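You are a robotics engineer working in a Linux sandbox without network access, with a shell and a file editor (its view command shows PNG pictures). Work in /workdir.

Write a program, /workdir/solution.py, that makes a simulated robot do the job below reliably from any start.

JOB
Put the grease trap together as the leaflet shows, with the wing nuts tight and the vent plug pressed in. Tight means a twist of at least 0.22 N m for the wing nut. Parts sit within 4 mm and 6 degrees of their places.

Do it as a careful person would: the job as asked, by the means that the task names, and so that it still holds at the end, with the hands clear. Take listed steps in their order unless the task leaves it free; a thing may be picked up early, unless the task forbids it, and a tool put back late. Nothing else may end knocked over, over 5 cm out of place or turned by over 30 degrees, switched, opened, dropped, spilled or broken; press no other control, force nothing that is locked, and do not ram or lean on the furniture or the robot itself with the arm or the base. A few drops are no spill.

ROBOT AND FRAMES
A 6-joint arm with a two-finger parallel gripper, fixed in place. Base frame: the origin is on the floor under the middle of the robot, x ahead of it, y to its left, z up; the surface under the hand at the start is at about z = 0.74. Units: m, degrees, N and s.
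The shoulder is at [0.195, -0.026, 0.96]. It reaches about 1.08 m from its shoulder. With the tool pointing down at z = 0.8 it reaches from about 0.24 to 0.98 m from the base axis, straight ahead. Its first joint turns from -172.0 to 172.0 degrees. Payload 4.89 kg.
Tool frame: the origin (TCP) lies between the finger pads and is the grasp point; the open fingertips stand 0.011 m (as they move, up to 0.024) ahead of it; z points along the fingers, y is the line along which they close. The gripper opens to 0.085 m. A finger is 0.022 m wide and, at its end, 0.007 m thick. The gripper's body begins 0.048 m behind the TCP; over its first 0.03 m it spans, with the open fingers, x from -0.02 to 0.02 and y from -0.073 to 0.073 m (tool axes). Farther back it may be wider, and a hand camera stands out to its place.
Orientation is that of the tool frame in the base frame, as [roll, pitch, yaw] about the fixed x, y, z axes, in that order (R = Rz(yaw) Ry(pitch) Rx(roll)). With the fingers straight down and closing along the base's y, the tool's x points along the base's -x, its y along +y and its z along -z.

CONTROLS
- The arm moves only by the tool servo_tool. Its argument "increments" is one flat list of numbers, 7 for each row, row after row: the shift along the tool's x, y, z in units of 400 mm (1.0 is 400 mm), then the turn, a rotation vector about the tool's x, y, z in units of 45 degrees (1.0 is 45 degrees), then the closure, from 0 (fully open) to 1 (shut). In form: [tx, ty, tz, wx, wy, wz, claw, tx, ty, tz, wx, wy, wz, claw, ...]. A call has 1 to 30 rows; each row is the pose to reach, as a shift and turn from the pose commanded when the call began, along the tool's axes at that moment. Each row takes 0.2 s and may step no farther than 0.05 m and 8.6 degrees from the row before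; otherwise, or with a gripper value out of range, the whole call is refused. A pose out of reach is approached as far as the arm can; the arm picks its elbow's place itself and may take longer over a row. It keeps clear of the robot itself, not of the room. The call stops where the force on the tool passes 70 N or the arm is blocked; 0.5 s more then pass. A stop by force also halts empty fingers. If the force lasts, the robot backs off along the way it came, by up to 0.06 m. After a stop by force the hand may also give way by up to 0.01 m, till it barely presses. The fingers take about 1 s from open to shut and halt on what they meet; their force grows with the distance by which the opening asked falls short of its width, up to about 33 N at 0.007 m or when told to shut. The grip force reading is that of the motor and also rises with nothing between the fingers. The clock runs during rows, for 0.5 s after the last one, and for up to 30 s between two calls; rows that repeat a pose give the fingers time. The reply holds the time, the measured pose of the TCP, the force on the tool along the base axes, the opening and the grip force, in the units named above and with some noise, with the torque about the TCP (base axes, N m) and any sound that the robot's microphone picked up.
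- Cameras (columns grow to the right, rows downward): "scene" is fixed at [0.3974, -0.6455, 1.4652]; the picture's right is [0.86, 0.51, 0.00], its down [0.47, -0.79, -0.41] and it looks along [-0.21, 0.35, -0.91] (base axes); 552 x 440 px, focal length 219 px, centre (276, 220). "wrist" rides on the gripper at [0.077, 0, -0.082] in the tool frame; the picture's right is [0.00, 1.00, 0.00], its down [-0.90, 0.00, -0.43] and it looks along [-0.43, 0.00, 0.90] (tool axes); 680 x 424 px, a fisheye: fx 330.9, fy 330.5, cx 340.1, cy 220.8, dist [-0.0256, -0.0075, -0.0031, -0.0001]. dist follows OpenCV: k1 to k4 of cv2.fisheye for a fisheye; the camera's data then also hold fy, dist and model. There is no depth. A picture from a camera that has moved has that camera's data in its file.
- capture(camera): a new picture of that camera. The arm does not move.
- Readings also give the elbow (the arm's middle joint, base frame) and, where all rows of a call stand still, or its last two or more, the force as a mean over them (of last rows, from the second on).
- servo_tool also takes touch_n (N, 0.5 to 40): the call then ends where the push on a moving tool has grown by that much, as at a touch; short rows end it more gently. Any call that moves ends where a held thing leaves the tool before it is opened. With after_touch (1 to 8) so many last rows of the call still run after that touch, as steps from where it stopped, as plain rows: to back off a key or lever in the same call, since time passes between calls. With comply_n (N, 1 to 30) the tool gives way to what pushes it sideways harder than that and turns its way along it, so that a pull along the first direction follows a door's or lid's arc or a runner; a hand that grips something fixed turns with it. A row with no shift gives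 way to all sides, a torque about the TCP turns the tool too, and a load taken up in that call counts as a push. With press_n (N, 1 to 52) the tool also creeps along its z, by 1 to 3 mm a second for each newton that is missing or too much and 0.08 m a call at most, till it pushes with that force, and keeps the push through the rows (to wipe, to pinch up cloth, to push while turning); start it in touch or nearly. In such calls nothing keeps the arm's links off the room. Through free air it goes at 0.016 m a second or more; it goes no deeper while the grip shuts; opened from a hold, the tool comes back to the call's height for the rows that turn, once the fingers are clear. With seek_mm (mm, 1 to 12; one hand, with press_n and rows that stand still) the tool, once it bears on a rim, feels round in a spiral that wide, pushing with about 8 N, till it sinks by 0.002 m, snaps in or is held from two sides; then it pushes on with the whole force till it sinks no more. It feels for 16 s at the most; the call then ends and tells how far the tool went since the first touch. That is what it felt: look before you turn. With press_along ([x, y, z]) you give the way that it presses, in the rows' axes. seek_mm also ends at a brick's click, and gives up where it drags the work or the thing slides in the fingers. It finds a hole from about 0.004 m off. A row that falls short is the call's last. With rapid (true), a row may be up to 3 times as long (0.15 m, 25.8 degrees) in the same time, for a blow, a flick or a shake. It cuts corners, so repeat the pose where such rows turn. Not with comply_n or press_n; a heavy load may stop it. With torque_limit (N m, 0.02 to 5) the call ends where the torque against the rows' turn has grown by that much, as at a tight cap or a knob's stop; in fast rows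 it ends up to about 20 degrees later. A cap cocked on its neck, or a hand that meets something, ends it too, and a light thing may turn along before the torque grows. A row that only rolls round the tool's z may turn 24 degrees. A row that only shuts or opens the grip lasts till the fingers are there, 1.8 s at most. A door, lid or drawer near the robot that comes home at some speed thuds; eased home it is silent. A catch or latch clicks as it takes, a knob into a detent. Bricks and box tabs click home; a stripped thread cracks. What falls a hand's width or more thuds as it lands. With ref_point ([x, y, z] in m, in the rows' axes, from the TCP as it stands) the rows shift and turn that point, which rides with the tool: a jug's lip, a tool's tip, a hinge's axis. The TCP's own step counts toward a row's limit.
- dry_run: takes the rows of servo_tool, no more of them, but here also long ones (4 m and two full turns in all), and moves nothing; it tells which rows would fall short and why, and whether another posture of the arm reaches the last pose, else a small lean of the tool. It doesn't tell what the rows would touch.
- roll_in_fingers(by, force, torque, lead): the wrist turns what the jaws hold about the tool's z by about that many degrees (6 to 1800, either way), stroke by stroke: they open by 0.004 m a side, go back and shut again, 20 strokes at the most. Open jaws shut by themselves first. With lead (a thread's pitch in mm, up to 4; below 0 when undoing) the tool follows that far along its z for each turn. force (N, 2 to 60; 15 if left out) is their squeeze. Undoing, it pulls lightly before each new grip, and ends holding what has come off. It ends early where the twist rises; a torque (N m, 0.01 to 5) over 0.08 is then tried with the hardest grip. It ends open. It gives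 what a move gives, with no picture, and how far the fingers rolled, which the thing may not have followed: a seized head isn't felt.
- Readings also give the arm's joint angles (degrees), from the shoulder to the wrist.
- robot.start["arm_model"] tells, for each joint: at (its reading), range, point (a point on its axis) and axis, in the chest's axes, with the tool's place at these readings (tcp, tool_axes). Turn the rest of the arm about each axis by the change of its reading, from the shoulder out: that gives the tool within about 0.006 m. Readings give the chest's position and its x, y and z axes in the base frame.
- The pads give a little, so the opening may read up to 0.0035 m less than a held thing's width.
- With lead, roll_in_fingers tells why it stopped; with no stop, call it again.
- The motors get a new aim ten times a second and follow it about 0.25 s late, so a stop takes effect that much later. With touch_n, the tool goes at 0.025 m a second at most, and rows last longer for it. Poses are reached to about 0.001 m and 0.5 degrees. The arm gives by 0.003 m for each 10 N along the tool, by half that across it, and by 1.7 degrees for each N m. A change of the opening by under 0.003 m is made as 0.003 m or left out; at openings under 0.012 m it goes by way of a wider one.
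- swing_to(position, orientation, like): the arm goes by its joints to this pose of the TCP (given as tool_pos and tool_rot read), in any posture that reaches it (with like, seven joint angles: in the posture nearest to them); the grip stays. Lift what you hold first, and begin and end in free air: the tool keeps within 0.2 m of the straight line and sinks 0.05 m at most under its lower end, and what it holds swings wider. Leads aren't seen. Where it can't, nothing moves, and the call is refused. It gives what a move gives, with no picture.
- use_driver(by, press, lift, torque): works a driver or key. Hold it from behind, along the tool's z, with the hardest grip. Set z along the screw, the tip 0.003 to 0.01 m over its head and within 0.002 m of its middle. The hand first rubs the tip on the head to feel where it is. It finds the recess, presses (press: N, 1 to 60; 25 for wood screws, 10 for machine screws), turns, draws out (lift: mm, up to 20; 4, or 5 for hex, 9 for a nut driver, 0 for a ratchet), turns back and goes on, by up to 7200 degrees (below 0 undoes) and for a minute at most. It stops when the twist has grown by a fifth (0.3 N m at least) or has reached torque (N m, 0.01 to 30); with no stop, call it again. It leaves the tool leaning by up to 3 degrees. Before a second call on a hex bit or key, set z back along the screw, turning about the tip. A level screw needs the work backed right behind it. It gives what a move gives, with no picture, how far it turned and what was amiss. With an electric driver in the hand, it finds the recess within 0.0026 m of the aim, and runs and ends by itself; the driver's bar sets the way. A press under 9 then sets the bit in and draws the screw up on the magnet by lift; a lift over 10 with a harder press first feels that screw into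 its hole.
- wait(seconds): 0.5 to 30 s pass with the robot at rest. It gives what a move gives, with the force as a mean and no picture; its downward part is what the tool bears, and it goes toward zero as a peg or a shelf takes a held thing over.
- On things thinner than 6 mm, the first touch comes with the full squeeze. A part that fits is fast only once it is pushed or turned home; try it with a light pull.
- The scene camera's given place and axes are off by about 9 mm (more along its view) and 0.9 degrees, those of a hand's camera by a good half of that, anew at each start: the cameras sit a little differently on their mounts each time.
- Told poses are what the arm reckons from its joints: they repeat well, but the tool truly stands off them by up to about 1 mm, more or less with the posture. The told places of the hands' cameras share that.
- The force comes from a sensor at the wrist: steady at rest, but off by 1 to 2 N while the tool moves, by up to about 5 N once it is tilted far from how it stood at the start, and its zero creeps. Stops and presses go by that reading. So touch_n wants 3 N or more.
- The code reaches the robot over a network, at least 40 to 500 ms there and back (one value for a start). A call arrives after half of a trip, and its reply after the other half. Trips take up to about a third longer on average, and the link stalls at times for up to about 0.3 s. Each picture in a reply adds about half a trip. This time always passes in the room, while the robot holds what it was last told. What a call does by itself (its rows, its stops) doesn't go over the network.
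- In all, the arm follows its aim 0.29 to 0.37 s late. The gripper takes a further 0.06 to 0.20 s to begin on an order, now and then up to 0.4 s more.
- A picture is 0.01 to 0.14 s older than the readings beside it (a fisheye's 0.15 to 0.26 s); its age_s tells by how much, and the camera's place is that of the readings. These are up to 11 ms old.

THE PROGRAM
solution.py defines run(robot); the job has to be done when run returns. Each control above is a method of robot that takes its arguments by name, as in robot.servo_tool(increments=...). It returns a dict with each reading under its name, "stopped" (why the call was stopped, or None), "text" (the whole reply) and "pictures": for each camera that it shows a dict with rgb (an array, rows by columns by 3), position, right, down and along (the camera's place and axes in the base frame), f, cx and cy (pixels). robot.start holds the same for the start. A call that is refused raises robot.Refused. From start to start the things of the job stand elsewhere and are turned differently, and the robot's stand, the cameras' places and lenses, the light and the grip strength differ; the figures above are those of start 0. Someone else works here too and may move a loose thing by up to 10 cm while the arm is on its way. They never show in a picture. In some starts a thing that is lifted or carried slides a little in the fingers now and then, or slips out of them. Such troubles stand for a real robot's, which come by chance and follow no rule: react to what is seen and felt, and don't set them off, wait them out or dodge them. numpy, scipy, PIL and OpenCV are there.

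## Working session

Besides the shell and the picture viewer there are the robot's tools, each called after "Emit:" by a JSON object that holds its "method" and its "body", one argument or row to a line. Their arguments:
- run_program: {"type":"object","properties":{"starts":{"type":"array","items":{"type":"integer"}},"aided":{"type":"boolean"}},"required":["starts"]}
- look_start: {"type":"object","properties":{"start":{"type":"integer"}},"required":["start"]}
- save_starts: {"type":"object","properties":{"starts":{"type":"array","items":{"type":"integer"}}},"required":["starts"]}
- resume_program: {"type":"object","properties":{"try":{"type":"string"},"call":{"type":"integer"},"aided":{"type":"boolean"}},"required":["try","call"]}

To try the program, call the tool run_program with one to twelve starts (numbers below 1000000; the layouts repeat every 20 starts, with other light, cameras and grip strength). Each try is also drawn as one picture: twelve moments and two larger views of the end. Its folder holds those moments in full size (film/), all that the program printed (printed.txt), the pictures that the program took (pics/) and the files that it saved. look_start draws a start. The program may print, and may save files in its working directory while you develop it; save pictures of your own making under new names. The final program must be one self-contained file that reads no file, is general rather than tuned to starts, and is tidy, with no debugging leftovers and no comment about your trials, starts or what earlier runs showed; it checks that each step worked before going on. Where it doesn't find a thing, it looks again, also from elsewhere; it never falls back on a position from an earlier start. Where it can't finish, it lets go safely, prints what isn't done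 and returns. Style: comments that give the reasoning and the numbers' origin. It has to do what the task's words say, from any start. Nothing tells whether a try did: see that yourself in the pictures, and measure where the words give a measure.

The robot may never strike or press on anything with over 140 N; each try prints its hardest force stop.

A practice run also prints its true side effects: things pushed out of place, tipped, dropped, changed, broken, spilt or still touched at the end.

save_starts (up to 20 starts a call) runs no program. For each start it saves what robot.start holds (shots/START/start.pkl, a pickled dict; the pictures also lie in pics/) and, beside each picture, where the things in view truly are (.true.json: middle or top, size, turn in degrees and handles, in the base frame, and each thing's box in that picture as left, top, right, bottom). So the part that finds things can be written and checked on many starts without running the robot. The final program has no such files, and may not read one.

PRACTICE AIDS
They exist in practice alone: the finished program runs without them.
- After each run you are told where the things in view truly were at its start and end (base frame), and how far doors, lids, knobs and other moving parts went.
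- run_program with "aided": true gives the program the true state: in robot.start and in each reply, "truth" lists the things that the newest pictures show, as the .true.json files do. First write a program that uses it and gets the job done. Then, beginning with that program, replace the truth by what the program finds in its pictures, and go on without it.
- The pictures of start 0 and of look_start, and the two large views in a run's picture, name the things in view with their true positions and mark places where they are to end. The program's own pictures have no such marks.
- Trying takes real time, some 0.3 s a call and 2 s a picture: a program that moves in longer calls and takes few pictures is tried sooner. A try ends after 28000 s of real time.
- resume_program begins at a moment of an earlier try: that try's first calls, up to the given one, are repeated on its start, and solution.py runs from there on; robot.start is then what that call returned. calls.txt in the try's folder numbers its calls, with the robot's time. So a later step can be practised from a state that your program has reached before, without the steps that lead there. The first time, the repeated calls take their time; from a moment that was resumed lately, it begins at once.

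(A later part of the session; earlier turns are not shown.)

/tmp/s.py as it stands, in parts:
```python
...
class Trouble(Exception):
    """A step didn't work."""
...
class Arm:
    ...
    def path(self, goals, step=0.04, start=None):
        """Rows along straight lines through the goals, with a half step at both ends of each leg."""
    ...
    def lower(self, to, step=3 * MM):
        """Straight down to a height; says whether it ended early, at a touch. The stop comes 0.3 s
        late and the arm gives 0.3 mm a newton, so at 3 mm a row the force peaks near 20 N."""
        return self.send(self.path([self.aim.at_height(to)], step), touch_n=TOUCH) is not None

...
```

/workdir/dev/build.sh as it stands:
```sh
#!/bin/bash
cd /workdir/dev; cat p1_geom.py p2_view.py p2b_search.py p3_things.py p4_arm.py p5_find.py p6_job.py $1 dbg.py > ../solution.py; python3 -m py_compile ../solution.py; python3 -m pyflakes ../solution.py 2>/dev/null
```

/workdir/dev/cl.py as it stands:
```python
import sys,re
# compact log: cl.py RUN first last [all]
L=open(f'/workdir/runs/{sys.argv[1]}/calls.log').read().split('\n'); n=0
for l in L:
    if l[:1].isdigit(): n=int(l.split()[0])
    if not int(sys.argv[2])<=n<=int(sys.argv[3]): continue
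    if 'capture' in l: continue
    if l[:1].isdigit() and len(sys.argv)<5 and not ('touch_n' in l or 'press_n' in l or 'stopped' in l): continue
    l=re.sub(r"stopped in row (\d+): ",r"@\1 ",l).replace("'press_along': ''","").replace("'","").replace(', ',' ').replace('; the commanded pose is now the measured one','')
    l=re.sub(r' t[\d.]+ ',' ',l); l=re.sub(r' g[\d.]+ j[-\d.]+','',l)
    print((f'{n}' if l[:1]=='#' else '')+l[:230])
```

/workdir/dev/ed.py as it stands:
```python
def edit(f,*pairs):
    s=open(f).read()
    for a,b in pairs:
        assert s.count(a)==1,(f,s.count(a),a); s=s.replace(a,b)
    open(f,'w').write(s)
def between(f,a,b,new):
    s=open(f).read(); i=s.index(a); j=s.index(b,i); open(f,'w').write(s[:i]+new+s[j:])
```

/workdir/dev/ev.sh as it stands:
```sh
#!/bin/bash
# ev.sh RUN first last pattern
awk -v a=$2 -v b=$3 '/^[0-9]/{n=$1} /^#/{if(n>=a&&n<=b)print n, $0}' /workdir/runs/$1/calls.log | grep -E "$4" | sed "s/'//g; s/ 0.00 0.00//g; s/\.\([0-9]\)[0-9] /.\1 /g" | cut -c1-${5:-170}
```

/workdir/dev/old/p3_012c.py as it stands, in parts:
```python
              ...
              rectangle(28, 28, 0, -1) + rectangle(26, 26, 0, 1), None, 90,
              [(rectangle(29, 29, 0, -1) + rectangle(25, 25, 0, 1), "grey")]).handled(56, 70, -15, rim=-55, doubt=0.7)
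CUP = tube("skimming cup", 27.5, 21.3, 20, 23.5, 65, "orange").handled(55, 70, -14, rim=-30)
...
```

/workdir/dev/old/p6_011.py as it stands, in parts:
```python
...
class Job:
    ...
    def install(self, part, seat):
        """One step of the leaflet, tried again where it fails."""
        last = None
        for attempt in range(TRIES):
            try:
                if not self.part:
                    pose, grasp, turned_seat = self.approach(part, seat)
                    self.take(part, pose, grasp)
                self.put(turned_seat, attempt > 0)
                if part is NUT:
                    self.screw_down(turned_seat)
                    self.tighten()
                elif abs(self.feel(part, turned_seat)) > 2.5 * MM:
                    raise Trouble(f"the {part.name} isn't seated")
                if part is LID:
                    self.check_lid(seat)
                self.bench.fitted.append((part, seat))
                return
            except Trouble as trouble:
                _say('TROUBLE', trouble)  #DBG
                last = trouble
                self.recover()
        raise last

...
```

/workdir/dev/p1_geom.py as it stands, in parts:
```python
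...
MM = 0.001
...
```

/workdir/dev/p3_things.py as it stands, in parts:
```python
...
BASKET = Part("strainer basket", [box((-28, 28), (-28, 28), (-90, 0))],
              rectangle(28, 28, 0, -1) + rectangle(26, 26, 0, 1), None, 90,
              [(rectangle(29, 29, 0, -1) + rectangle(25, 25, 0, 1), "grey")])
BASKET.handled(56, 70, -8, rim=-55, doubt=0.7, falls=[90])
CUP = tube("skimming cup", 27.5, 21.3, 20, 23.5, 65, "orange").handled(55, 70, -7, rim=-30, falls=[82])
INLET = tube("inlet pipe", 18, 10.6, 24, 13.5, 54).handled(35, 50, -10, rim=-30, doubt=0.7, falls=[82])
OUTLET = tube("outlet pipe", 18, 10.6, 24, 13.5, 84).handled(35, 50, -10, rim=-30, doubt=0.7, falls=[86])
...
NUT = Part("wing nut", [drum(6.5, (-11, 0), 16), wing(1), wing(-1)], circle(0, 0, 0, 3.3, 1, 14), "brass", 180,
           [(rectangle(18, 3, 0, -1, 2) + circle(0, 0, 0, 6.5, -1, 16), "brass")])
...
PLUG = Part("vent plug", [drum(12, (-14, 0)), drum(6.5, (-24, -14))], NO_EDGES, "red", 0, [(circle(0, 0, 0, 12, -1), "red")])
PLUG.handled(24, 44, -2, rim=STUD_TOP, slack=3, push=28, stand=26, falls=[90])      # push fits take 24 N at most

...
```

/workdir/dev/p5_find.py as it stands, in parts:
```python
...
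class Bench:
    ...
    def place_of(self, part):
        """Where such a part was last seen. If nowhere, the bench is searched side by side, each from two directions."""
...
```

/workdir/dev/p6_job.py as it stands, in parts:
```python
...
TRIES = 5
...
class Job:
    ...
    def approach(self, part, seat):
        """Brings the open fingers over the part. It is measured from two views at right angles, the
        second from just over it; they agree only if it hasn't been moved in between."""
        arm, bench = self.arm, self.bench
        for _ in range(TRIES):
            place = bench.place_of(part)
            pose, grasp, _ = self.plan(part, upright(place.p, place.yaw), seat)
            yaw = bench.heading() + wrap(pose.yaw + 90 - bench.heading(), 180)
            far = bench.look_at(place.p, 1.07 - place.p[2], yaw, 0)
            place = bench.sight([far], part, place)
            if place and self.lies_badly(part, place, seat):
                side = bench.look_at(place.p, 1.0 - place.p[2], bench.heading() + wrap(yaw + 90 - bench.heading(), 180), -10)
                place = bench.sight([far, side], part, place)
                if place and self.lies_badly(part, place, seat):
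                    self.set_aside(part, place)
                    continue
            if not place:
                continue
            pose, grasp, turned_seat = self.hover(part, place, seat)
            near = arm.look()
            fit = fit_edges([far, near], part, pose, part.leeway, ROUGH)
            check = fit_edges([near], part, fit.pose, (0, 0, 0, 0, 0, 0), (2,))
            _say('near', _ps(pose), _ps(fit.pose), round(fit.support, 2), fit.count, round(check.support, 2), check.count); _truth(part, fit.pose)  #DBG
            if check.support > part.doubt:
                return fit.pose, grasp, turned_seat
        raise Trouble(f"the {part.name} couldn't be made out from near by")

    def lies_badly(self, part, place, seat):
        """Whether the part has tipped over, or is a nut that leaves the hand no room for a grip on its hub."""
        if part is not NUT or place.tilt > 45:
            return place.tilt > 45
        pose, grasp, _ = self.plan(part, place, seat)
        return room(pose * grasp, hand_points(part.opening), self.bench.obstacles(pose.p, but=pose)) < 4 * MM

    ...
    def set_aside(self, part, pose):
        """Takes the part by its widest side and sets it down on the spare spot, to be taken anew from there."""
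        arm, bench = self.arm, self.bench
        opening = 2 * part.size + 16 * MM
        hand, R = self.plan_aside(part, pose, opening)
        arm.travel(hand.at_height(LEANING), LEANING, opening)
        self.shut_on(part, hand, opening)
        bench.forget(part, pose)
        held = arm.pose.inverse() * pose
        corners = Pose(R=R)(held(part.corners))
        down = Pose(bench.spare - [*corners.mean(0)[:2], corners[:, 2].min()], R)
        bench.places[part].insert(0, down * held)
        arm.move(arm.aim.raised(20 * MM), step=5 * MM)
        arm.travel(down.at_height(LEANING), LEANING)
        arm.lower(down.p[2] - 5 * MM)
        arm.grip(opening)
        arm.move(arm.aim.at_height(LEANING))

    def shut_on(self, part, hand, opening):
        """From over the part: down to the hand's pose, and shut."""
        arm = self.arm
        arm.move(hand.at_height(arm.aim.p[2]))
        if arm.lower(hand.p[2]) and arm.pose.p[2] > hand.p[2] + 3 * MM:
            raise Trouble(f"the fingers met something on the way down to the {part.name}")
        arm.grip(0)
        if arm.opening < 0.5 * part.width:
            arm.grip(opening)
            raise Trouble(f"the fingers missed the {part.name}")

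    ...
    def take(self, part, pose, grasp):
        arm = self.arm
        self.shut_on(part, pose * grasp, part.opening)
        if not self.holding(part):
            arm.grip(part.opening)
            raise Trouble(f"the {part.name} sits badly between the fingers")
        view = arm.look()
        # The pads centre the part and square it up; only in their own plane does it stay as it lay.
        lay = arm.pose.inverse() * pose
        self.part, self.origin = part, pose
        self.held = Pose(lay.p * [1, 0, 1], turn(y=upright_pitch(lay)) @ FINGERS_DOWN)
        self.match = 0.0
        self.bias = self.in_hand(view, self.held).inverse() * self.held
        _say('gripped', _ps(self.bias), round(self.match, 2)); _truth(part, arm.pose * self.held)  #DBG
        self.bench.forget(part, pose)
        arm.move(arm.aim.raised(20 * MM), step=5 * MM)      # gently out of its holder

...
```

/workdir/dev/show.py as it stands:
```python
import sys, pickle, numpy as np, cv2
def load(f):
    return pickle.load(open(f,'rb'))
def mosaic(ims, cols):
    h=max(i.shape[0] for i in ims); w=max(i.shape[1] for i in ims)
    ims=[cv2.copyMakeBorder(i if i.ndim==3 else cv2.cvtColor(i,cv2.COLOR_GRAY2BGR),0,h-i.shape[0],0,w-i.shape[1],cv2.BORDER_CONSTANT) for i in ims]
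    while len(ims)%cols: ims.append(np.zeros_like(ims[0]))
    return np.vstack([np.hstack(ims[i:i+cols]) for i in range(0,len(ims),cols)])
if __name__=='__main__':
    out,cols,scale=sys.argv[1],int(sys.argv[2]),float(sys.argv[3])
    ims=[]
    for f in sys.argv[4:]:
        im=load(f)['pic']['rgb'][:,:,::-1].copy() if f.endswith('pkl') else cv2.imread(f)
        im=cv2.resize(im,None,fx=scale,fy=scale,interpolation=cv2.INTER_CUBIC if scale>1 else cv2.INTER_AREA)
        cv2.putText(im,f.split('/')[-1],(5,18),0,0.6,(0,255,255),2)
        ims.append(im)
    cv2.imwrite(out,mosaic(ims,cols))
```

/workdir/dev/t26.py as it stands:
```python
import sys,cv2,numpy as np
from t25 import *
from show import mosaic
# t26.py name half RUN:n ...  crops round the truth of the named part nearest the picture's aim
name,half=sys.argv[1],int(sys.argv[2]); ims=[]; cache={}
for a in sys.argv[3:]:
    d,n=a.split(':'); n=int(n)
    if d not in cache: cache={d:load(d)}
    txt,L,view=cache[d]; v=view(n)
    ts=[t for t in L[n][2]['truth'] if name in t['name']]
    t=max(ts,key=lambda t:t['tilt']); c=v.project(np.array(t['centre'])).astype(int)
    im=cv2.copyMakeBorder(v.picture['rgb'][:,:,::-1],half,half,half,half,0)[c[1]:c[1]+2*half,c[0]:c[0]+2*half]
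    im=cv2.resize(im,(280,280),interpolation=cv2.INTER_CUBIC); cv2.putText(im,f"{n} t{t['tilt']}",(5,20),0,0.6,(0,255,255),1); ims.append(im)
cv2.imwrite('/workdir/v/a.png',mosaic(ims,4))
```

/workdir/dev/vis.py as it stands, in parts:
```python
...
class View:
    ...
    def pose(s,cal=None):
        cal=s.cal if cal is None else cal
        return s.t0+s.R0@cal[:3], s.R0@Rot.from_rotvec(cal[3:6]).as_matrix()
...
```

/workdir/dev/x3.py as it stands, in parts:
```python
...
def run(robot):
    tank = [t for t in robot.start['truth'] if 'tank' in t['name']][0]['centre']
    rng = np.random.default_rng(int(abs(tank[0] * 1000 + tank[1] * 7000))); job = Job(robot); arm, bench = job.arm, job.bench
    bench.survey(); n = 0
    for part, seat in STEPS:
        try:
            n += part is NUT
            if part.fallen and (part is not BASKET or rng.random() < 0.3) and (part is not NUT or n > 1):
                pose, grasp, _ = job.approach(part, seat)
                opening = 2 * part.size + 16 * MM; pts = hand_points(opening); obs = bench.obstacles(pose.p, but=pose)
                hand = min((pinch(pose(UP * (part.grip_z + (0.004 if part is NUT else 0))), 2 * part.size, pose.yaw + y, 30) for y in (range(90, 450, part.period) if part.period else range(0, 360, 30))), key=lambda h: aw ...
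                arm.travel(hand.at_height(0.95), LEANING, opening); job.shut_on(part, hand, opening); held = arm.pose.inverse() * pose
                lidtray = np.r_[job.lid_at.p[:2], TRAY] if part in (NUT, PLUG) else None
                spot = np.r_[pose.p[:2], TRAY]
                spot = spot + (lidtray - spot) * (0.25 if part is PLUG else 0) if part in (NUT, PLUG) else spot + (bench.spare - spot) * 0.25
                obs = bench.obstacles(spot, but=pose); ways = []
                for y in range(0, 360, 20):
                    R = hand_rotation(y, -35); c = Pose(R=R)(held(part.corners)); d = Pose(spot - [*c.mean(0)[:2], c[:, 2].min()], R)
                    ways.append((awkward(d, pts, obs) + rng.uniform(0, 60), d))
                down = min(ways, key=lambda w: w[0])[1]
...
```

```bash
cd /workdir/runs; python3 ../dev/cl.py 014_start32 166 170 a | grep -v '#' | cut -c1-120;  python3 ../dev/cl.py 014_start16 182 186 a | grep -v '#'| cut -c1-120; python3 ../dev/cl.py 014_start18 174 178 a | grep -v '#'| cut -c1-120; ../dev/ev.sh 014_start22 91 115 matches 250; cd ../dev; python3 t26.py 'outlet' 130 014_start32:165 014_start16:181 014_start18:173 014_start10:173; cp ../v/a.png ../v/b.png;  python3 t26.py 'basket' 110 014_start22:93 014_start22:95 014_start22:97 014_start22:97; cp ../v/a.png ../v/c.png; python3 t26.py plug 45 014_start10:506 014_start10:508 014_start4:471 014_start4:473; python3 -c "
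import cv2,numpy as np
cv2.imwrite('/workdir/v/a.png',np.vstack([cv2.imread('/workdir/v/%s.png'%k) for k in 'bca']))"
```

```text
166 r20  p[0.7182 -0.3856 0.9998] [179.9 -19.9 -139.6] F[-0.21 -0.44 -0.91] M-0.01 w0.0524 
167 r3  p[0.7182 -0.3856 0.9997] [179.9 -19.9 -139.6] F[-0.19 -0.43 -0.96] M0.0 w0.0524 
168 r30 {touch_n: 5} p[0.7182 -0.3857 0.9118] [179.9 -19.9 -139.6] F[-0.7 -0.3 0.2] M0.03 w0.0524 
169 r30 {touch_n: 5} p[0.718 -0.3856 0.8223] [179.9 -19.9 -139.6] F[-0.2 -0.5 -0.6] M0.01 w0.0524 
170 r16 {touch_n: 5} p[0.7182 -0.3856 0.7843] [179.8 -19.9 -139.6] F[0.5 -0.5 0.4] M-0.03 w0.0524 @16 TOUCH
182 r15  p[0.2495 -0.7851 1.0001] [180.0 19.9 60.9] F[0.49 0.49 0.63] M0.04 w0.0524 
183 r3  p[0.2495 -0.7851 1.0001] [180.0 19.9 60.9] F[0.48 0.55 0.62] M0.06 w0.0524 
184 r30 {touch_n: 5} p[0.2499 -0.7852 0.9132] [180.0 19.9 60.9] F[-0.1 0.1 1.1] M0.08 w0.0524 
185 r30 {touch_n: 5} p[0.25 -0.785 0.8234] [-179.9 19.8 60.9] F[0.4 0.7 1.0] M0.09 w0.0524 
186 r16 {touch_n: 5} p[0.2497 -0.7847 0.7839] [-179.9 19.8 61.0] F[-0.8 1.8 0.9] M0.09 w0.0524 @16 TOUCH
174 r19  p[0.6564 -0.5369 0.9998] [179.8 -19.9 -163.2] F[0.32 0.14 0.17] M-0.01 w0.0524 
175 r3  p[0.6564 -0.5369 0.9998] [179.8 -19.9 -163.2] F[0.32 0.13 0.19] M-0.01 w0.0524 
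176 r30 {touch_n: 5} p[0.6568 -0.5373 0.9117] [179.8 -19.9 -163.2] F[-0.2 0.3 0.6] M-0.01 w0.0524 
177 r30 {touch_n: 5} p[0.657 -0.5372 0.822] [179.8 -20.0 -163.2] F[0.4 0.1 0.4] M-0.02 w0.0524 
178 r16 {touch_n: 5} p[0.6571 -0.5372 0.7808] [179.7 -20.0 -163.2] F[0.7 0.5 1.2] M0.0 w0.0524 @16 TOUCH
93 # matches strainer basket [([674.8 253.6 832.1 | 9.18], (0.55), 108), ([694.3 256.8 832.1 | 10.01], (0.61), 108), ([673.4 330.5 780.3 | 88.4 0.0 -170.39], (0.66), 144), ([744.9 279.8 774.1 | 89.4 0.0 100.02], (0.49), 144), ([613.1 230.1 766.8 | 92
95 # matches strainer basket [([675.9 330.8 763.9 | 99.4 0.1 -172.08], (0.53), 283)]
99 # matches strainer basket [([484.8 492.2 834.7 | 50.76], (0.65), 108), ([471.9 475.8 834.3 | 50.85], (0.5), 108), ([499.8 479.9 834.4 | 50.77], (0.5), 108)]
103 # matches strainer basket [([615.8 560.6 836.1 | 50.78], (0.56), 108), ([535.6 452.4 836.0 | 50.76], (0.47), 108), ([696.1 271.9 828.7 | 10.54], (0.58), 216)]
107 # matches strainer basket [([479.5 494.5 773.4 | 91.3 0.0 -132.68], (0.43), 288), ([312.6 527.7 768.8 | 93.9 0.0 -45.72], (0.51), 288)]
111 # matches strainer basket [([531.3 455.0 843.5 | 50.93], (0.52), 216), ([603.5 569.9 840.5 | 50.85], (0.44), 208), ([444.9 438.0 773.0 | 92.6 -0.0 -128.45], (0.54), 288)]
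115 # matches strainer basket [([483.1 395.6 839.7 | 50.76], (0.51), 138), ([541.5 432.9 770.0 | 89.5 -0.0 50.77], (0.52), 288), ([456.6 507.8 772.7 | 87.5 0.0 -127.91], (0.54), 288), ([523.7 553.8 776.5 | 91.7 0.0 -130.84], (0.54), 248)]
```

View /workdir/v/a.png

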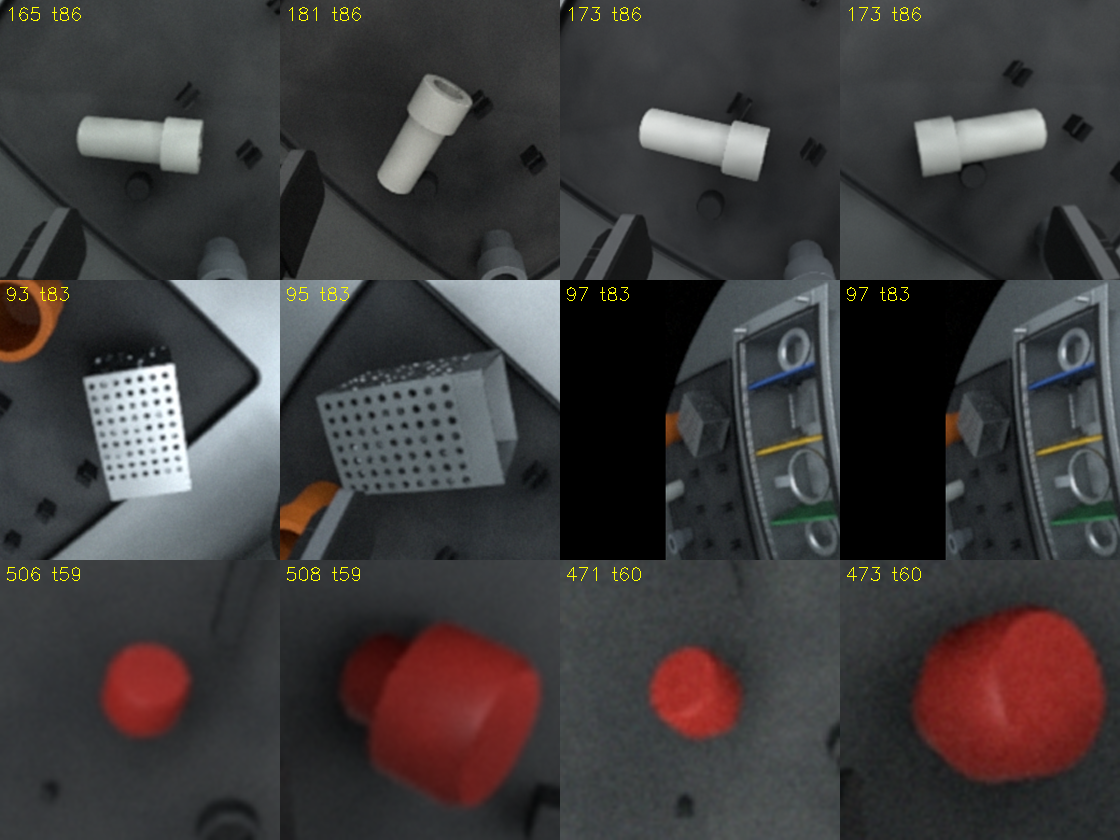

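```bash
cd /workdir/dev; cat > /tmp/e.py <<'EOF'
import sys; sys.path.insert(0,'/workdir/dev')
from ed import *
edit('p3_things.py',("doubt=0.7, falls=[90])","doubt=0.7)"),("stand=26, falls=[90]","stand=26, falls=[60, 90]"),("falls=[82]).\n","") if 0 else ("rim=-30, falls=[82])","rim=-30, falls=[85])"),("doubt=0.7, falls=[82])","doubt=0.7, falls=[90])"))
edit('p6_job.py',("""        for _ in range(TRIES):
            place = bench.place_of(part)""","""        for attempt in range(TRIES):
            place = bench.place_of(part)"""),
("            if place and self.lies_badly(part, place, seat):\n                side =","            if place and (attempt or self.lies_badly(part, place, seat)):      # one view may mistake how it lies\n                side ="),
("self.shut_on(part, hand, opening)\n        bench.forget","self.shut_on(part, hand, opening, 10 * MM)      # it may lie between the tray's clips\n        bench.forget"),
("def shut_on(self, part, hand, opening):","def shut_on(self, part, hand, opening, short):"),
("down to the hand's pose, and shut.","down to the hand's pose, or at most short of it, and shut."),
("""        if arm.lower(hand.p[2]) and arm.pose.p[2] > hand.p[2] + 3 * MM:
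            raise Trouble(f"the fingers met something on the way down to the {part.name}")
""","""        if arm.lower(hand.p[2]) and arm.pose.p[2] > hand.p[2] + short:
            raise Trouble(f"the fingers met something on the way down to the {part.name}")
"""),
("self.shut_on(part, pose * grasp, part.opening)","self.shut_on(part, pose * grasp, part.opening, 3 * MM)"))
edit('x3.py',("job.shut_on(part, hand, opening)","job.shut_on(part, hand, opening, 0.003)"),
("if part.fallen and (part is not BASKET or rng.random() < 0.3) and (part is not NUT or n > 1):","if part is NUT and n > 1: continue\n            if part in (OUTLET, INLET, PLUG):"))
EOF
python3 /tmp/e.py; grep -n "falls=" p3_things.py | cut -c1-160; ./build.sh x3.py
```

```text
35:                doubt=0.6, falls=()):
131:CUP = tube("skimming cup", 27.5, 21.3, 20, 23.5, 65, "orange").handled(55, 70, -7, rim=-30, falls=[85])
132:INLET = tube("inlet pipe", 18, 10.6, 24, 13.5, 54).handled(35, 50, -10, rim=-30, doubt=0.7, falls=[90])
133:OUTLET = tube("outlet pipe", 18, 10.6, 24, 13.5, 84).handled(35, 50, -10, rim=-30, doubt=0.7, falls=[86])
146:NUT.handled(13, 30, 0, rim=STUD_TOP, slack=3.5, stand=10, leeway=(5, 5, 3, 0, 0, 15), doubt=0.46, falls=[90, 117, 140])
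150:PLUG.handled(24, 44, -2, rim=STUD_TOP, slack=3, push=28, stand=26, falls=[60, 90])      # push fits take 24 N at most
```

Emit:
{"method": "run_program", "body": {
  "starts": [32,16,18,22,14],
  "aided": true
}}

```text
start 32: the program ran to its end; ended at 1168 s after 401 calls; force stops 0; side effects: none; picture: runs/015_start32/film.png
truly, at the start (base frame, m): grease trap tank middle [0.692, -0.055, 0.806], turned -170.0 degrees; blue baffle middle [0.81, -0.315, 0.791], turned 1.0 degrees; yellow baffle middle [0.69, -0.318, 0.791], turned 1.0 degrees; green baffle middle [0.75, -0.316, 0.791], turned 1.0 degrees; strainer basket middle [0.605, -0.295, 0.789], turned -89.0 degrees; skimming cup middle [0.607, -0.4, 0.776], turned -89.0 degrees; inlet pipe middle [0.798, -0.435, 0.771], turned -89.0 degrees; outlet pipe middle [0.713, -0.437, 0.786], turned -89.0 degrees; trap lid middle [0.783, 0.367, 0.771], turned 163.0 degrees; wing nut middle [0.611, 0.088, 0.751], turned 87.0 degrees; wing nut middle [0.68, 0.188, 0.754], turned -91.0 degrees; wing nut middle [0.74, 0.187, 0.754], turned -91.0 degrees; wing nut middle [0.8, 0.185, 0.754], turned -91.0 degrees; vent plug middle [0.86, 0.184, 0.758], turned -91.0 degrees; grease trap parts tray middle [0.742, 0.267, 0.748], turned -91.0 degrees
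truly, at the end (base frame, m): grease trap tank middle [0.692, -0.055, 0.806], turned -170.0 degrees; blue baffle middle [0.766, -0.042, 0.797], turned 10.0 degrees; yellow baffle middle [0.695, -0.055, 0.797], turned 10.0 degrees; green baffle middle [0.618, -0.069, 0.797], turned 10.0 degrees; strainer basket middle [0.731, -0.05, 0.795], turned -80.0 degrees; skimming cup middle [0.656, -0.062, 0.807], turned -33.0 degrees; inlet pipe middle [0.759, -0.403, 0.761], turned -27.0 degrees; outlet pipe middle [0.592, -0.074, 0.802], turned -114.0 degrees; trap lid middle [0.783, 0.367, 0.771], turned 163.0 degrees; grease trap parts tray middle [0.696, -0.363, 0.752], turned -89.0 degrees

start 16: the program ran to its end; ended at 483 s after 166 calls; force stops 0; side effects: none; picture: runs/015_start16/film.png
truly, at the start (base frame, m): grease trap tank middle [0.473, -0.542, 0.806], turned -138.0 degrees; blue baffle middle [0.391, -0.849, 0.791], turned -46.0 degrees; yellow baffle middle [0.308, -0.763, 0.791], turned -46.0 degrees; green baffle middle [0.35, -0.806, 0.791], turned -46.0 degrees; strainer basket middle [0.267, -0.684, 0.789], turned -136.0 degrees; skimming cup middle [0.191, -0.757, 0.776], turned -136.0 degrees; inlet pipe middle [0.294, -0.922, 0.771], turned -136.0 degrees; outlet pipe middle [0.235, -0.86, 0.786], turned -136.0 degrees; trap lid middle [0.859, -0.346, 0.771], turned -68.0 degrees; wing nut middle [0.436, -0.311, 0.751], turned 78.0 degrees; wing nut middle [0.633, -0.378, 0.754], turned -135.0 degrees; wing nut middle [0.675, -0.421, 0.754], turned -135.0 degrees; wing nut middle [0.718, -0.463, 0.754], turned -135.0 degrees; vent plug middle [0.76, -0.506, 0.758], turned -135.0 degrees
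truly, at the end (base frame, m): grease trap tank middle [0.473, -0.542, 0.806], turned -138.0 degrees; blue baffle middle [0.528, -0.492, 0.797], turned 42.0 degrees; yellow baffle middle [0.474, -0.54, 0.797], turned 42.0 degrees; green baffle middle [0.416, -0.592, 0.797], turned 42.0 degrees; strainer basket middle [0.5, -0.516, 0.795], turned 132.0 degrees; skimming cup middle [0.445, -0.565, 0.807], turned 176.0 degrees; inlet pipe middle [0.294, -0.922, 0.771], turned -136.0 degrees; outlet pipe middle [0.249, -0.808, 0.772], turned 85.0 degrees; trap lid middle [0.859, -0.346, 0.771], turned -68.0 degrees; wing nut middle [0.436, -0.311, 0.751], turned 78.0 degrees; wing nut middle [0.633, -0.378, 0.754], turned -135.0 degrees; wing nut middle [0.675, -0.421, 0.754], turned -135.0 degrees; wing nut middle [0.718, -0.463, 0.754], turned -135.0 degrees; vent plug middle [0.76, -0.506, 0.758], turned -135.0 degrees; grease trap leaflet middle [0.751, -0.739, 0.873], turned -137.0 degrees

start 18: the program ran to its end; ended at 968 s after 335 calls; force stops 0; side effects: none; picture: runs/015_start18/film.png
truly, at the start (base frame, m): grease trap tank middle [0.642, -0.249, 0.806], turned -177.0 degrees; blue baffle middle [0.752, -0.477, 0.791], turned -3.0 degrees; yellow baffle middle [0.632, -0.471, 0.791], turned -3.0 degrees; green baffle middle [0.692, -0.474, 0.791], turned -3.0 degrees; strainer basket middle [0.549, -0.443, 0.789], turned -93.0 degrees; skimming cup middle [0.544, -0.547, 0.776], turned -93.0 degrees; inlet pipe middle [0.732, -0.596, 0.771], turned -93.0 degrees; outlet pipe middle [0.647, -0.592, 0.786], turned -93.0 degrees; trap lid middle [0.71, 0.182, 0.771], turned -26.0 degrees; wing nut middle [0.463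, -0.048, 0.751], turned 164.0 degrees; wing nut middle [0.615, -0.02, 0.754], turned -90.0 degrees; wing nut middle [0.675, -0.02, 0.754], turned -90.0 degrees; wing nut middle [0.735, -0.02, 0.754], turned -90.0 degrees; vent plug middle [0.795, -0.019, 0.758], turned -90.0 degrees; grease trap parts tray middle [0.675, 0.06, 0.748], turned -90.0 degrees
truly, at the end (base frame, m): grease trap tank middle [0.642, -0.249, 0.806], turned -177.0 degrees; trap lid middle [0.641, -0.249, 0.871], turned -177.0 degrees; wing nut middle [0.463, -0.048, 0.751], turned 164.0 degrees; wing nut middle [0.615, -0.02, 0.754], turned -90.0 degrees; wing nut middle [0.675, -0.02, 0.754], turned -90.0 degrees; wing nut middle [0.507, -0.304, 0.873], turned 33.0 degrees; vent plug middle [0.556, -0.253, 0.867], turned 89.0 degrees; grease trap parts tray middle [0.635, -0.516, 0.752], turned -93.0 degrees; grease trap parts tray middle [0.675, 0.06, 0.748], turned -90.0 degrees; grease trap leaflet middle [0.954, -0.314, 0.873], turned -93.0 degrees

start 22: the program ran to its end; ended at 947 s after 331 calls; force stops 0; side effects: none; picture: runs/015_start22/film.png
truly, at the start (base frame, m): grease trap tank middle [0.528, 0.494, 0.806], turned 51.0 degrees; blue baffle middle [0.842, 0.399, 0.791], turned 47.0 degrees; yellow baffle middle [0.76, 0.311, 0.791], turned 47.0 degrees; green baffle middle [0.801, 0.355, 0.791], turned 47.0 degrees; strainer basket middle [0.684, 0.266, 0.789], turned -43.0 degrees; skimming cup middle [0.761, 0.194, 0.776], turned -43.0 degrees; inlet pipe middle [0.919, 0.307, 0.771], turned -43.0 degrees; outlet pipe middle [0.862, 0.244, 0.786], turned -43.0 degrees; trap lid middle [0.316, 0.838, 0.771], turned -156.0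 degrees; wing nut middle [0.359, 0.507, 0.751], turned 83.0 degrees; wing nut middle [0.368, 0.621, 0.754], turned -45.0 degrees; wing nut middle [0.411, 0.663, 0.754], turned -45.0 degrees; wing nut middle [0.453, 0.706, 0.754], turned -45.0 degrees; vent plug middle [0.495, 0.748, 0.758], turned -45.0 degrees
truly, at the end (base frame, m): grease trap tank middle [0.528, 0.494, 0.806], turned 51.0 degrees; trap lid middle [0.529, 0.495, 0.871], turned 51.0 degrees; wing nut middle [0.359, 0.507, 0.751], turned 83.0 degrees; wing nut middle [0.366, 0.616, 0.754], turned -45.0 degrees; wing nut middle [0.578, 0.632, 0.873], turned -39.0 degrees; wing nut middle [0.451, 0.701, 0.754], turned -45.0 degrees; vent plug middle [0.583, 0.561, 0.867], turned 140.0 degrees; grease trap leaflet middle [0.847, 0.661, 0.873], turned -43.0 degrees; grease trap parts tray middle [0.352, 0.715, 0.748], turned -45.0 degrees; grease trap parts tray middle [0.796, 0.284, 0.752], turned -43.0 degrees

start 14: the program ran to its end; ended at 1060 s after 355 calls; force stops 0; side effects: none; picture: runs/015_start14/film.png
truly, at the start (base frame, m): grease trap tank middle [0.557, -0.512, 0.806], turned -68.0 degrees; blue baffle middle [0.447, -0.776, 0.791], turned -41.0 degrees; yellow baffle middle [0.356, -0.698, 0.791], turned -41.0 degrees; green baffle middle [0.401, -0.737, 0.791], turned -41.0 degrees; strainer basket middle [0.308, -0.624, 0.789], turned -131.0 degrees; skimming cup middle [0.239, -0.703, 0.776], turned -131.0 degrees; inlet pipe middle [0.357, -0.857, 0.771], turned -131.0 degrees; outlet pipe middle [0.293, -0.802, 0.786], turned -131.0 degrees; trap lid middle [0.915, -0.23, 0.771], turned -134.0 degrees; wing nut middle [0.484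, -0.219, 0.751], turned 45.0 degrees; vent plug middle [0.831, -0.435, 0.758], turned -135.0 degrees; grease trap parts tray middle [0.33, -0.735, 0.752], turned -131.0 degrees
truly, at the end (base frame, m): grease trap tank middle [0.557, -0.512, 0.806], turned -68.0 degrees; trap lid middle [0.558, -0.513, 0.871], turned -68.0 degrees; wing nut middle [0.484, -0.219, 0.751], turned 45.0 degrees; wing nut middle [0.704, -0.308, 0.754], turned -135.0 degrees; wing nut middle [0.746, -0.35, 0.754], turned -135.0 degrees; wing nut middle [0.653, -0.622, 0.873], turned -158.0 degrees; vent plug middle [0.853, -0.386, 0.755], turned 150.0 degrees; grease trap parts tray middle [0.803, -0.293, 0.748], turned -135.0 degrees; grease trap leaflet middle [0.833, -0.659, 0.873], turned -135.0 degrees
```

```bash
cd /workdir/runs; for r in 015_start32 015_start16 015_start18 015_start22 015_start14; do echo == $r; ../dev/ev.sh $r 0 999 "LAID|aside|TROUBLE|NUT ON|feel (out|inl|vent)|tilt [1-9][0-9]+ est" 170 | head -24; done; ../dev/ev.sh 015_start16 138 166 matches 230;  ../dev/ev.sh 015_start14 255 290 "matches|near" 230
```

```text
== 015_start32
130 # LAID outlet pipe [655.6 -402.6 791.7 | -0.0 65.0 180.00]
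135 # aside cost 10.2 [645.5 -397.2 762.0 | 85.3 0.0 -89.30] [645.2 -397.2 773.3 | -180.0 40.0 -179.30] [0.0 0.0 0.0 | -180.0 -40.0 -150.00] tilt after 5
135 #    truth-est [-1.  2. -1.]  tilt 86 est tilt 85
170 # feel outlet pipe -0.1
185 # LAID inlet pipe [760.9 -381.2 779.2 | 0.2 64.8 60.23]
227 # TROUBLE the inlet pipe couldnt be made out from near by
240 # aside cost 10.9 [771.4 -379.9 759.1 | 91.5 -0.0 152.49] [772.4 -378.0 769.6 | -180.0 -50.0 -117.51] [0.0 0.0 0.0 | 180.0 40.0 150.00] tilt after 2
240 #    truth-est [0. 1. 1.]  tilt 90 est tilt 92
245 # TROUBLE the fingers met something on the way down to the inlet pipe
288 # TROUBLE the inlet pipe couldnt be made out from near by
339 # TROUBLE the inlet pipe couldnt be made out from near by
392 # aside cost 10.9 [771.4 -379.7 759.0 | 92.0 -0.0 152.38] [772.4 -377.8 769.6 | -180.0 -50.0 -117.62] [0.0 0.0 0.0 | 180.0 40.0 150.00] tilt after 2
392 #    truth-est [0. 1. 1.]  tilt 90 est tilt 92
397 # TROUBLE the fingers met something on the way down to the inlet pipe
398 # TROUBLE!! the fingers met something on the way down to the inlet pipe
== 015_start16
129 # LAID outlet pipe [213.8 -826.6 791.6 | -0.1 65.1 -160.12]
163 # TROUBLE!! no outlet pipe was found
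== 015_start18
143 # LAID outlet pipe [651.1 -543.5 791.6 | 0.3 65.1 20.24]
147 # aside cost 12.6 [661.3 -535.3 761.5 | 86.9 -0.0 107.86] [657.0 -536.7 775.9 | 180.0 -20.0 -162.14] [0.0 0.0 0.0 | 180.0 60.0 180.00] tilt after 7
147 #    truth-est [-1.  1. -1.]  tilt 86 est tilt 87
180 # feel outlet pipe 0.1
195 # LAID inlet pipe [664.8 -564.5 779.0 | 0.4 65.1 -159.64]
200 # aside cost 10.9 [656.3 -569.4 759.3 | 89.4 0.0 -70.00] [652.8 -570.7 767.1 | 180.0 -60.0 20.00] [0.0 0.0 0.0 | 180.0 20.0 150.00] tilt after 9
200 #    truth-est [1. 2. 1.]  tilt 90 est tilt 89
235 # feel inlet pipe -0.0
277 # NUT ON
293 # LAID vent plug [768.0 22.0 760.8 | -0.0 65.0 -120.12]
297 # aside cost 6.9 [769.2 23.1 760.5 | 58.5 -0.0 -28.22] [766.0 17.1 774.1 | -180.0 30.0 -118.22] [0.0 0.0 0.0 | 180.0 -20.0 120.00] tilt after 9
297 #    truth-est [0. 0. 1.]  tilt 60 est tilt 59
333 # feel vent plug -0.5
== 015_start22
129 # LAID outlet pipe [832.7 224.5 791.9 | -0.2 64.9 -60.35]
133 # aside cost 9.7 [835.5 233.5 762.2 | 85.6 0.0 18.60] [836.2 231.5 771.6 | 180.0 -50.0 108.60] [0.0 0.0 0.0 | 180.0 30.0 180.00] tilt after 6
133 #    truth-est [-1.  1.  1.]  tilt 86 est tilt 86
168 # feel outlet pipe 0.1
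183 # LAID inlet pipe [865.2 274.6 779.1 | 0.0 64.9 -79.76]
187 # aside cost 9.9 [866.5 264.7 760.1 | 89.5 0.0 11.12] [867.3 261.0 768.0 | 180.0 -60.0 101.12] [0.0 0.0 0.0 | 180.0 20.0 180.00] tilt after 10
187 #    truth-est [-1.  1.  1.]  tilt 90 est tilt 90
221 # feel inlet pipe 0.4
272 # NUT ON
289 # LAID vent plug [439.3 775.7 760.8 | 46.9 51.5 -146.41]
294 # aside cost 6.5 [438.0 766.1 760.6 | 55.1 0.3 -91.69] [428.8 766.3 772.5 | -180.0 40.0 178.31] [0.0 0.0 0.0 | 180.0 -10.0 180.00] tilt after 5
294 #    truth-est [1. 1. 1.]  tilt 60 est tilt 55
329 # feel vent plug -0.2
== 015_start14
134 # LAID outlet pipe [325.5 -747.0 791.9 | -0.3 64.9 19.76]
138 # aside cost 10.2 [341.9 -757.1 762.0 | 86.4 -0.0 103.85] [344.0 -756.5 771.6 | 180.0 -50.0 -166.15] [0.0 0.0 0.0 | 180.0 30.0 90.00] tilt after 6
138 #    truth-est [ 0.  1. -1.]  tilt 86 est tilt 86
143 # TROUBLE the fingers met something on the way down to the outlet pipe
158 # aside cost 10.1 [341.8 -757.0 761.8 | 85.8 0.0 103.96] [343.9 -756.5 771.3 | 180.0 -50.0 -166.04] [0.0 0.0 0.0 | 180.0 30.0 90.00] tilt after 6
158 #    truth-est [ 0.  1. -1.]  tilt 86 est tilt 86
191 # feel outlet pipe 0.3
207 # LAID inlet pipe [357.5 -778.4 779.0 | -0.1 65.1 59.88]
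211 # aside cost 10.4 [364.0 -775.1 760.0 | 89.1 0.0 144.53] [364.1 -774.9 772.1 | 180.0 40.0 54.53] [0.0 0.0 0.0 | 180.0 -40.0 30.00] tilt after 9
211 #    truth-est [ 1.  1. -1.]  tilt 90 est tilt 89
245 # feel inlet pipe 0.4
286 # NUT ON
302 # LAID vent plug [847.1 -393.6 760.8 | -0.2 65.2 -120.36]
306 # aside cost 6.8 [848.0 -393.2 760.8 | 59.5 -0.0 -30.17] [842.3 -402.9 770.7 | 180.0 -50.0 59.83] [0.0 0.0 0.0 | 180.0 0.0 90.00] tilt after 9
306 #    truth-est [-1. -0.  1.]  tilt 61 est tilt 59
311 # TROUBLE the fingers met something on the way down to the vent plug
316 # aside cost 6.8 [847.7 -392.9 761.3 | 59.1 -0.0 -29.50] [842.1 -402.7 771.2 | 180.0 -50.0 60.50] [0.0 0.0 0.0 | 180.0 0.0 90.00] tilt after 9
316 #    truth-est [-0. -1.  1.]  tilt 61 est tilt 59
321 # TROUBLE the fingers met something on the way down to the vent plug
326 # aside cost 6.8 [847.8 -392.8 761.5 | 59.1 -0.0 -29.42] [842.2 -402.6 771.4 | 180.0 -50.0 60.58] [0.0 0.0 0.0 | 180.0 0.0 90.00] tilt after 9
326 #    truth-est [-0. -1.  1.]  tilt 61 est tilt 59
331 # TROUBLE the fingers met something on the way down to the vent plug
336 # aside cost 6.8 [847.8 -393.2 761.2 | 59.5 -0.0 -28.07] [842.5 -403.2 771.1 | 180.0 -50.0 61.93] [0.0 0.0 0.0 | 180.0 0.0 90.00] tilt after 10
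336 #    truth-est [-0. -1.  1.]  tilt 62 est tilt 60
139 # matches outlet pipe [([292.2 -908.6 820.8 | 0.00], (0.46), 128), ([423.1 -534.2 828.0 | 0.00], (0.52), 64), ([394.0 -607.4 827.6 | 0.00], (0.42), 64), ([205.7 -822.8 769.3 | 81.4 -0.0 -73.37], (0.61), 329), ([325.0 -589.5 75
141 # matches outlet pipe [([267.0 -912.2 826.1 | 0.00], (0.52), 48), ([212.7 -823.1 756.3 | 102.6 0.0 -67.56], (0.71), 161)]
143 # matches outlet pipe [([210.7 -823.0 761.1 | 90.1 0.1 -70.08], (0.54), 325)]
147 # matches outlet pipe [([874.7 -388.4 760.9 | 87.4 0.0 15.25], (0.58), 328), ([784.4 -309.5 763.3 | 83.5 0.0 24.53], (0.4), 325)]
151 # matches outlet pipe [([292.3 -908.5 820.8 | 0.00], (0.43), 128), ([422.8 -534.2 827.8 | 0.00], (0.52), 64), ([393.7 -607.6 827.7 | 0.00], (0.41), 64), ([205.5 -823.2 768.2 | 81.3 -0.0 -73.36], (0.59), 329), ([324.5 -589.7 75
155 # matches outlet pipe [([539.5 -473.3 826.9 | 0.00], (0.43), 128), ([491.0 -478.8 828.1 | 0.00], (0.41), 128), ([753.1 -229.6 756.4 | 85.7 0.0 38.71], (0.45), 328), ([566.9 -393.0 753.2 | 88.5 -0.0 133.60], (0.49), 324), ([754
159 # matches outlet pipe [([388.7 -608.2 824.1 | 0.00], (0.41), 128), ([305.9 -625.3 763.5 | 83.7 -0.0 -49.90], (0.43), 321), ([415.4 -592.4 760.0 | 87.5 0.0 -46.83], (0.48), 329)]
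163 # matches outlet pipe [([398.4 -615.7 823.2 | 0.00], (0.47), 128), ([565.1 -508.1 764.2 | 85.0 -0.0 140.81], (0.51), 326), ([450.6 -510.1 762.7 | 90.2 -0.0 -48.31], (0.5), 329), ([485.7 -580.3 769.7 | 75.7 0.3 -51.85], (0.48),
268 # matches wing nut [([747.5 -350.8 752.3 | 45.72], (0.79), 70), ([704.4 -307.4 754.4 | 45.17], (0.95), 76), ([790.2 -393.6 752.3 | 46.04], (0.86), 70), ([791.3 -396.0 748.7 | 91.4 -0.1 61.22], (0.47), 60), ([791.6 -394.9 748.1
270 # matches wing nut [([789.2 -392.1 755.9 | 44.98], (0.86), 149), ([704.5 -307.1 755.2 | 44.83], (0.87), 148), ([747.1 -349.5 755.3 | 44.39], (0.66), 147), ([791.4 -394.5 749.0 | 130.1 0.5 45.10], (0.58), 114), ([699.5 -306.5 7
273 # near [789.2 -392.1 755.9 | 44.98] [788.8 -392.1 756.6 | 44.79] 0.8 143 0.7 73
288 # matches vent plug [([831.8 -434.5 768.4 | 0.00], (1.0), 96), ([826.7 -445.3 760.3 | 53.7 0.1 -20.08], (0.5), 103), ([832.0 -434.4 758.9 | 59.0 -0.0 143.74], (0.49), 85), ([838.0 -436.3 755.1 | 84.1 0.1 100.46], (0.57), 100),
290 # near [831.8 -434.5 768.4 | -45.00] [831.9 -434.5 768.1 | -45.00] 1.0 192 1.0 96
```

```bash
cd /workdir/runs; ../dev/ev.sh 015_start14 246 270 "." 200; python3 ../dev/cl.py 015_start22 222 245 a | cut -c1-200; cat ../dev/t18.py
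```

```text
247 # matches lid [([916.0 -229.9 756.9 | 0.0 -0.9 45.76], (0.93), 167), ([838.7 -310.2 753.4 | -0.8 -0.3 45.56], (0.47), 178)]
247 # facing vent 0.0 1.0
247 # plan lid cost 3.5 tilt 0 j6 110
249 # near [916.0 -229.9 756.9 | -0.0 0.9 -134.24] [916.5 -229.7 756.2 | 0.0 0.4 -134.35] 0.9 231 1.0 63
249 #    truth-est [ 1. -1.  1.] yaw 0 tilt 1 est tilt 0
253 #   in hand 0.8 50
253 # gripped [-0.0 -0.8 0.1 | 0.0 -0.0 -0.00] 0.88
253 #    truth-est [1. 1. 1.] yaw 0 tilt 1 est tilt 1
256 #   in hand 0.9 50
256 # slide [0.0 0.2 0.2 | -0.0 0.1 0.00]
256 #    truth-est [ 0. -1.  0.] yaw 0 tilt 0 est tilt 0
256 # follow False [0.5 0.6 0.0 | 0.02] 0.9 101 ([0.5 0.6 0.0 | -179.97], (0.99), 101)
261 # down 0 [0.5 -0.0 0.1 | 0.0 -0.1 0.17]
264 # feel lid 0.1
266 # facing vent 0.8 0.0
266 # lid [0.7 1.3 3.5 | 0.10] 0.7 165
266 # plan wing nut cost 6.0 tilt 0 j6 -83
268 # matches wing nut [([747.5 -350.8 752.3 | 45.72], (0.79), 70), ([704.4 -307.4 754.4 | 45.17], (0.95), 76), ([790.2 -393.6 752.3 | 46.04], (0.86), 70), ([791.3 -396.0 748.7 | 91.4 -0.1 61.22], (0.
270 # matches wing nut [([789.2 -392.1 755.9 | 44.98], (0.86), 149), ([704.5 -307.1 755.2 | 44.83], (0.87), 148), ([747.1 -349.5 755.3 | 44.39], (0.66), 147), ([791.4 -394.5 749.0 | 130.1 0.5 45.10], 
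270 # plan wing nut cost 5.7 tilt 0 j6 -83
270 # plan wing nut cost 5.7 tilt 0 j6 -83
222 r18  p[0.3389 0.7854 0.9577] [179.9 -0.1 -66.1] F[-0.07 -0.18 -0.2] M0.0 w0.0847 
223# matches lid [([316.2 838.0 756.9 | 0.59 0.37 23.99] (0.64) 176)]
223# facing vent 0.0 1.0
223# plan lid cost 5.4 tilt 0 j6 -140
224 r20  p[0.3171 0.838 0.8268] [-179.2 0.3 24.1] F[0.18 -0.02 -0.23] M0.01 w0.0348 
225# near [316.2 838.0 756.9 | -0.59 -0.37 -156.01] [315.8 838.0 756.5 | -0.64 -0.05 -156.12] 0.61 243 0.54 67
225#    truth-est [-0. -0.  1.] yaw 0 tilt 0 est tilt 1
225# plan lid cost 5.4 tilt 0 j6 -140
226 r21  p[0.3393 0.7855 0.9578] [-179.8 0.1 -66.0] F[0.07 -0.01 -0.42] M-0.01 w0.0853 
227# matches lid [([316.1 838.2 757.3 | 0.45 0.27 23.98] (0.65) 178)]
227# facing vent 0.0 1.0
228 r17  p[0.3073 0.8258 0.8969] [179.9 -10.0 -155.9] F[0.17 0.04 0.31] M-0.01 w0.0853 
229# matches lid [([315.5 838.0 756.6 | 0.20 -0.19 23.88] (0.65) 364)]
229# facing vent 0.0 0.81
229# plan lid cost 5.4 tilt 0 j6 -140
230 r30  p[0.3155 0.838 0.8787] [-179.6 -0.1 23.9] F[-0.1 0.1 -0.2] M0.01 w0.0351 
231 r4  p[0.3154 0.8375 0.827] [-179.6 -0.1 23.9] F[0.13 0.01 -0.04] M0.01 w0.0351 
232# near [315.5 838.0 756.6 | -0.20 0.19 -156.12] [315.9 838.2 756.9 | -0.51 -0.04 -156.11] 0.62 245 0.55 67
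232#    truth-est [-0.  0.  0.] yaw 0 tilt 0 est tilt 1
233 r3  p[0.3154 0.8376 0.8271] [-179.6 -0.1 23.9] F[0.09 -0.21 0.25] M0.01 w0.0351 
234 r13 {touch_n: 5} p[0.3159 0.8383 0.7931] [-179.6 -0.1 23.9] F[0.5 -0.4 0.0] M0.0 w0.0351 
235 r2  p[0.3159 0.8383 0.7932] [-179.6 -0.1 23.9] F[0.12 -0.01 0.14] M0.01 w0.0159 
236#   in hand 0.72 47
236# gripped [-0.0 -0.8 0.6 | 0.00 -0.15 0.00] 0.72
236#    truth-est [-0.  0.  0.] yaw 0 tilt 0 est tilt 0
237 r7  p[0.3159 0.8379 0.8128] [-179.6 -0.1 23.9] F[0.0 -0.06 -4.04] M-0.04 w0.0159 
238 r30  p[0.3791 0.6134 0.9937] [-180.0 -0.1 -128.8] F[0.14 -0.02 -3.89] M-0.01 w0.0159 
239 r1  p[0.3791 0.6135 0.9935] [-180.0 -0.1 -129.3] F[0.14 -0.05 -3.94] M0.01 w0.0159 
240#   in hand 0.85 47
240# slide [-0.0 -0.0 0.4 | 0.00 -0.31 0.00]
240#    truth-est [-0. -0.  0.] yaw 0 tilt 0 est tilt 0
240# follow False [0.3 -0.1 0.0 | 0.00 0.00 -0.11] 0.96 84 ([0.3 -0.1 0.0 | 0.00 0.00 -0.13] (0.96) 84)
241 r10  p[0.5266 0.4936 0.9439] [-179.8 -0.3 -129.2] F[0.04 -0.29 -3.99] M-0.01 w0.0159 
242 r3 {touch_n: 5} p[0.5268 0.4938 0.9148] [-179.9 -0.3 -129.2] F[-0.1 0.2 -3.9] M0.01 w0.0159 
243 r3  p[0.5269 0.4938 0.9151] [-179.8 -0.3 -129.2] F[0.37 -0.02 -3.74] M0.01 w0.0159 
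244 r3  p[0.5269 0.4938 0.9151] [-179.8 -0.3 -129.2] F[0.38 -0.02 -3.72] M0.02 w0.0159 
245 r11 {touch_n: 5} p[0.5274 0.4939 0.8932] [-179.9 -0.1 -129.2] F[0.0 0.3 -1.8] M-0.01 w0.0159 @11 TOUCH
245# down 0 [0.5 -0.4 0.9 | -0.10 -0.36 -0.02]
import sys,pickle,numpy as np
def load(run):
    f=open(f'/workdir/runs/{run}/log.pkl','rb'); out=[]
    while True:
        try: n,kw,d=pickle.load(f)
        except EOFError: break
        d=dict(d); d.pop('pictures',None); out.append((n,kw,d))
    return out
if __name__=='__main__':
    L=load(sys.argv[1]); last=None
    for i,(n,kw,d) in enumerate(L):
        if int(sys.argv[3])<=i<=int(sys.argv[4]):
            s=[(t['centre'],t['foot_top_z'],t['yaw'],t['tilt']) for t in d.get('truth') or [] if sys.argv[2] in t['name'] and t['centre'][2]>float(sys.argv[5])]
            if s!=last and s: print(i,n,s)
            last=s
```

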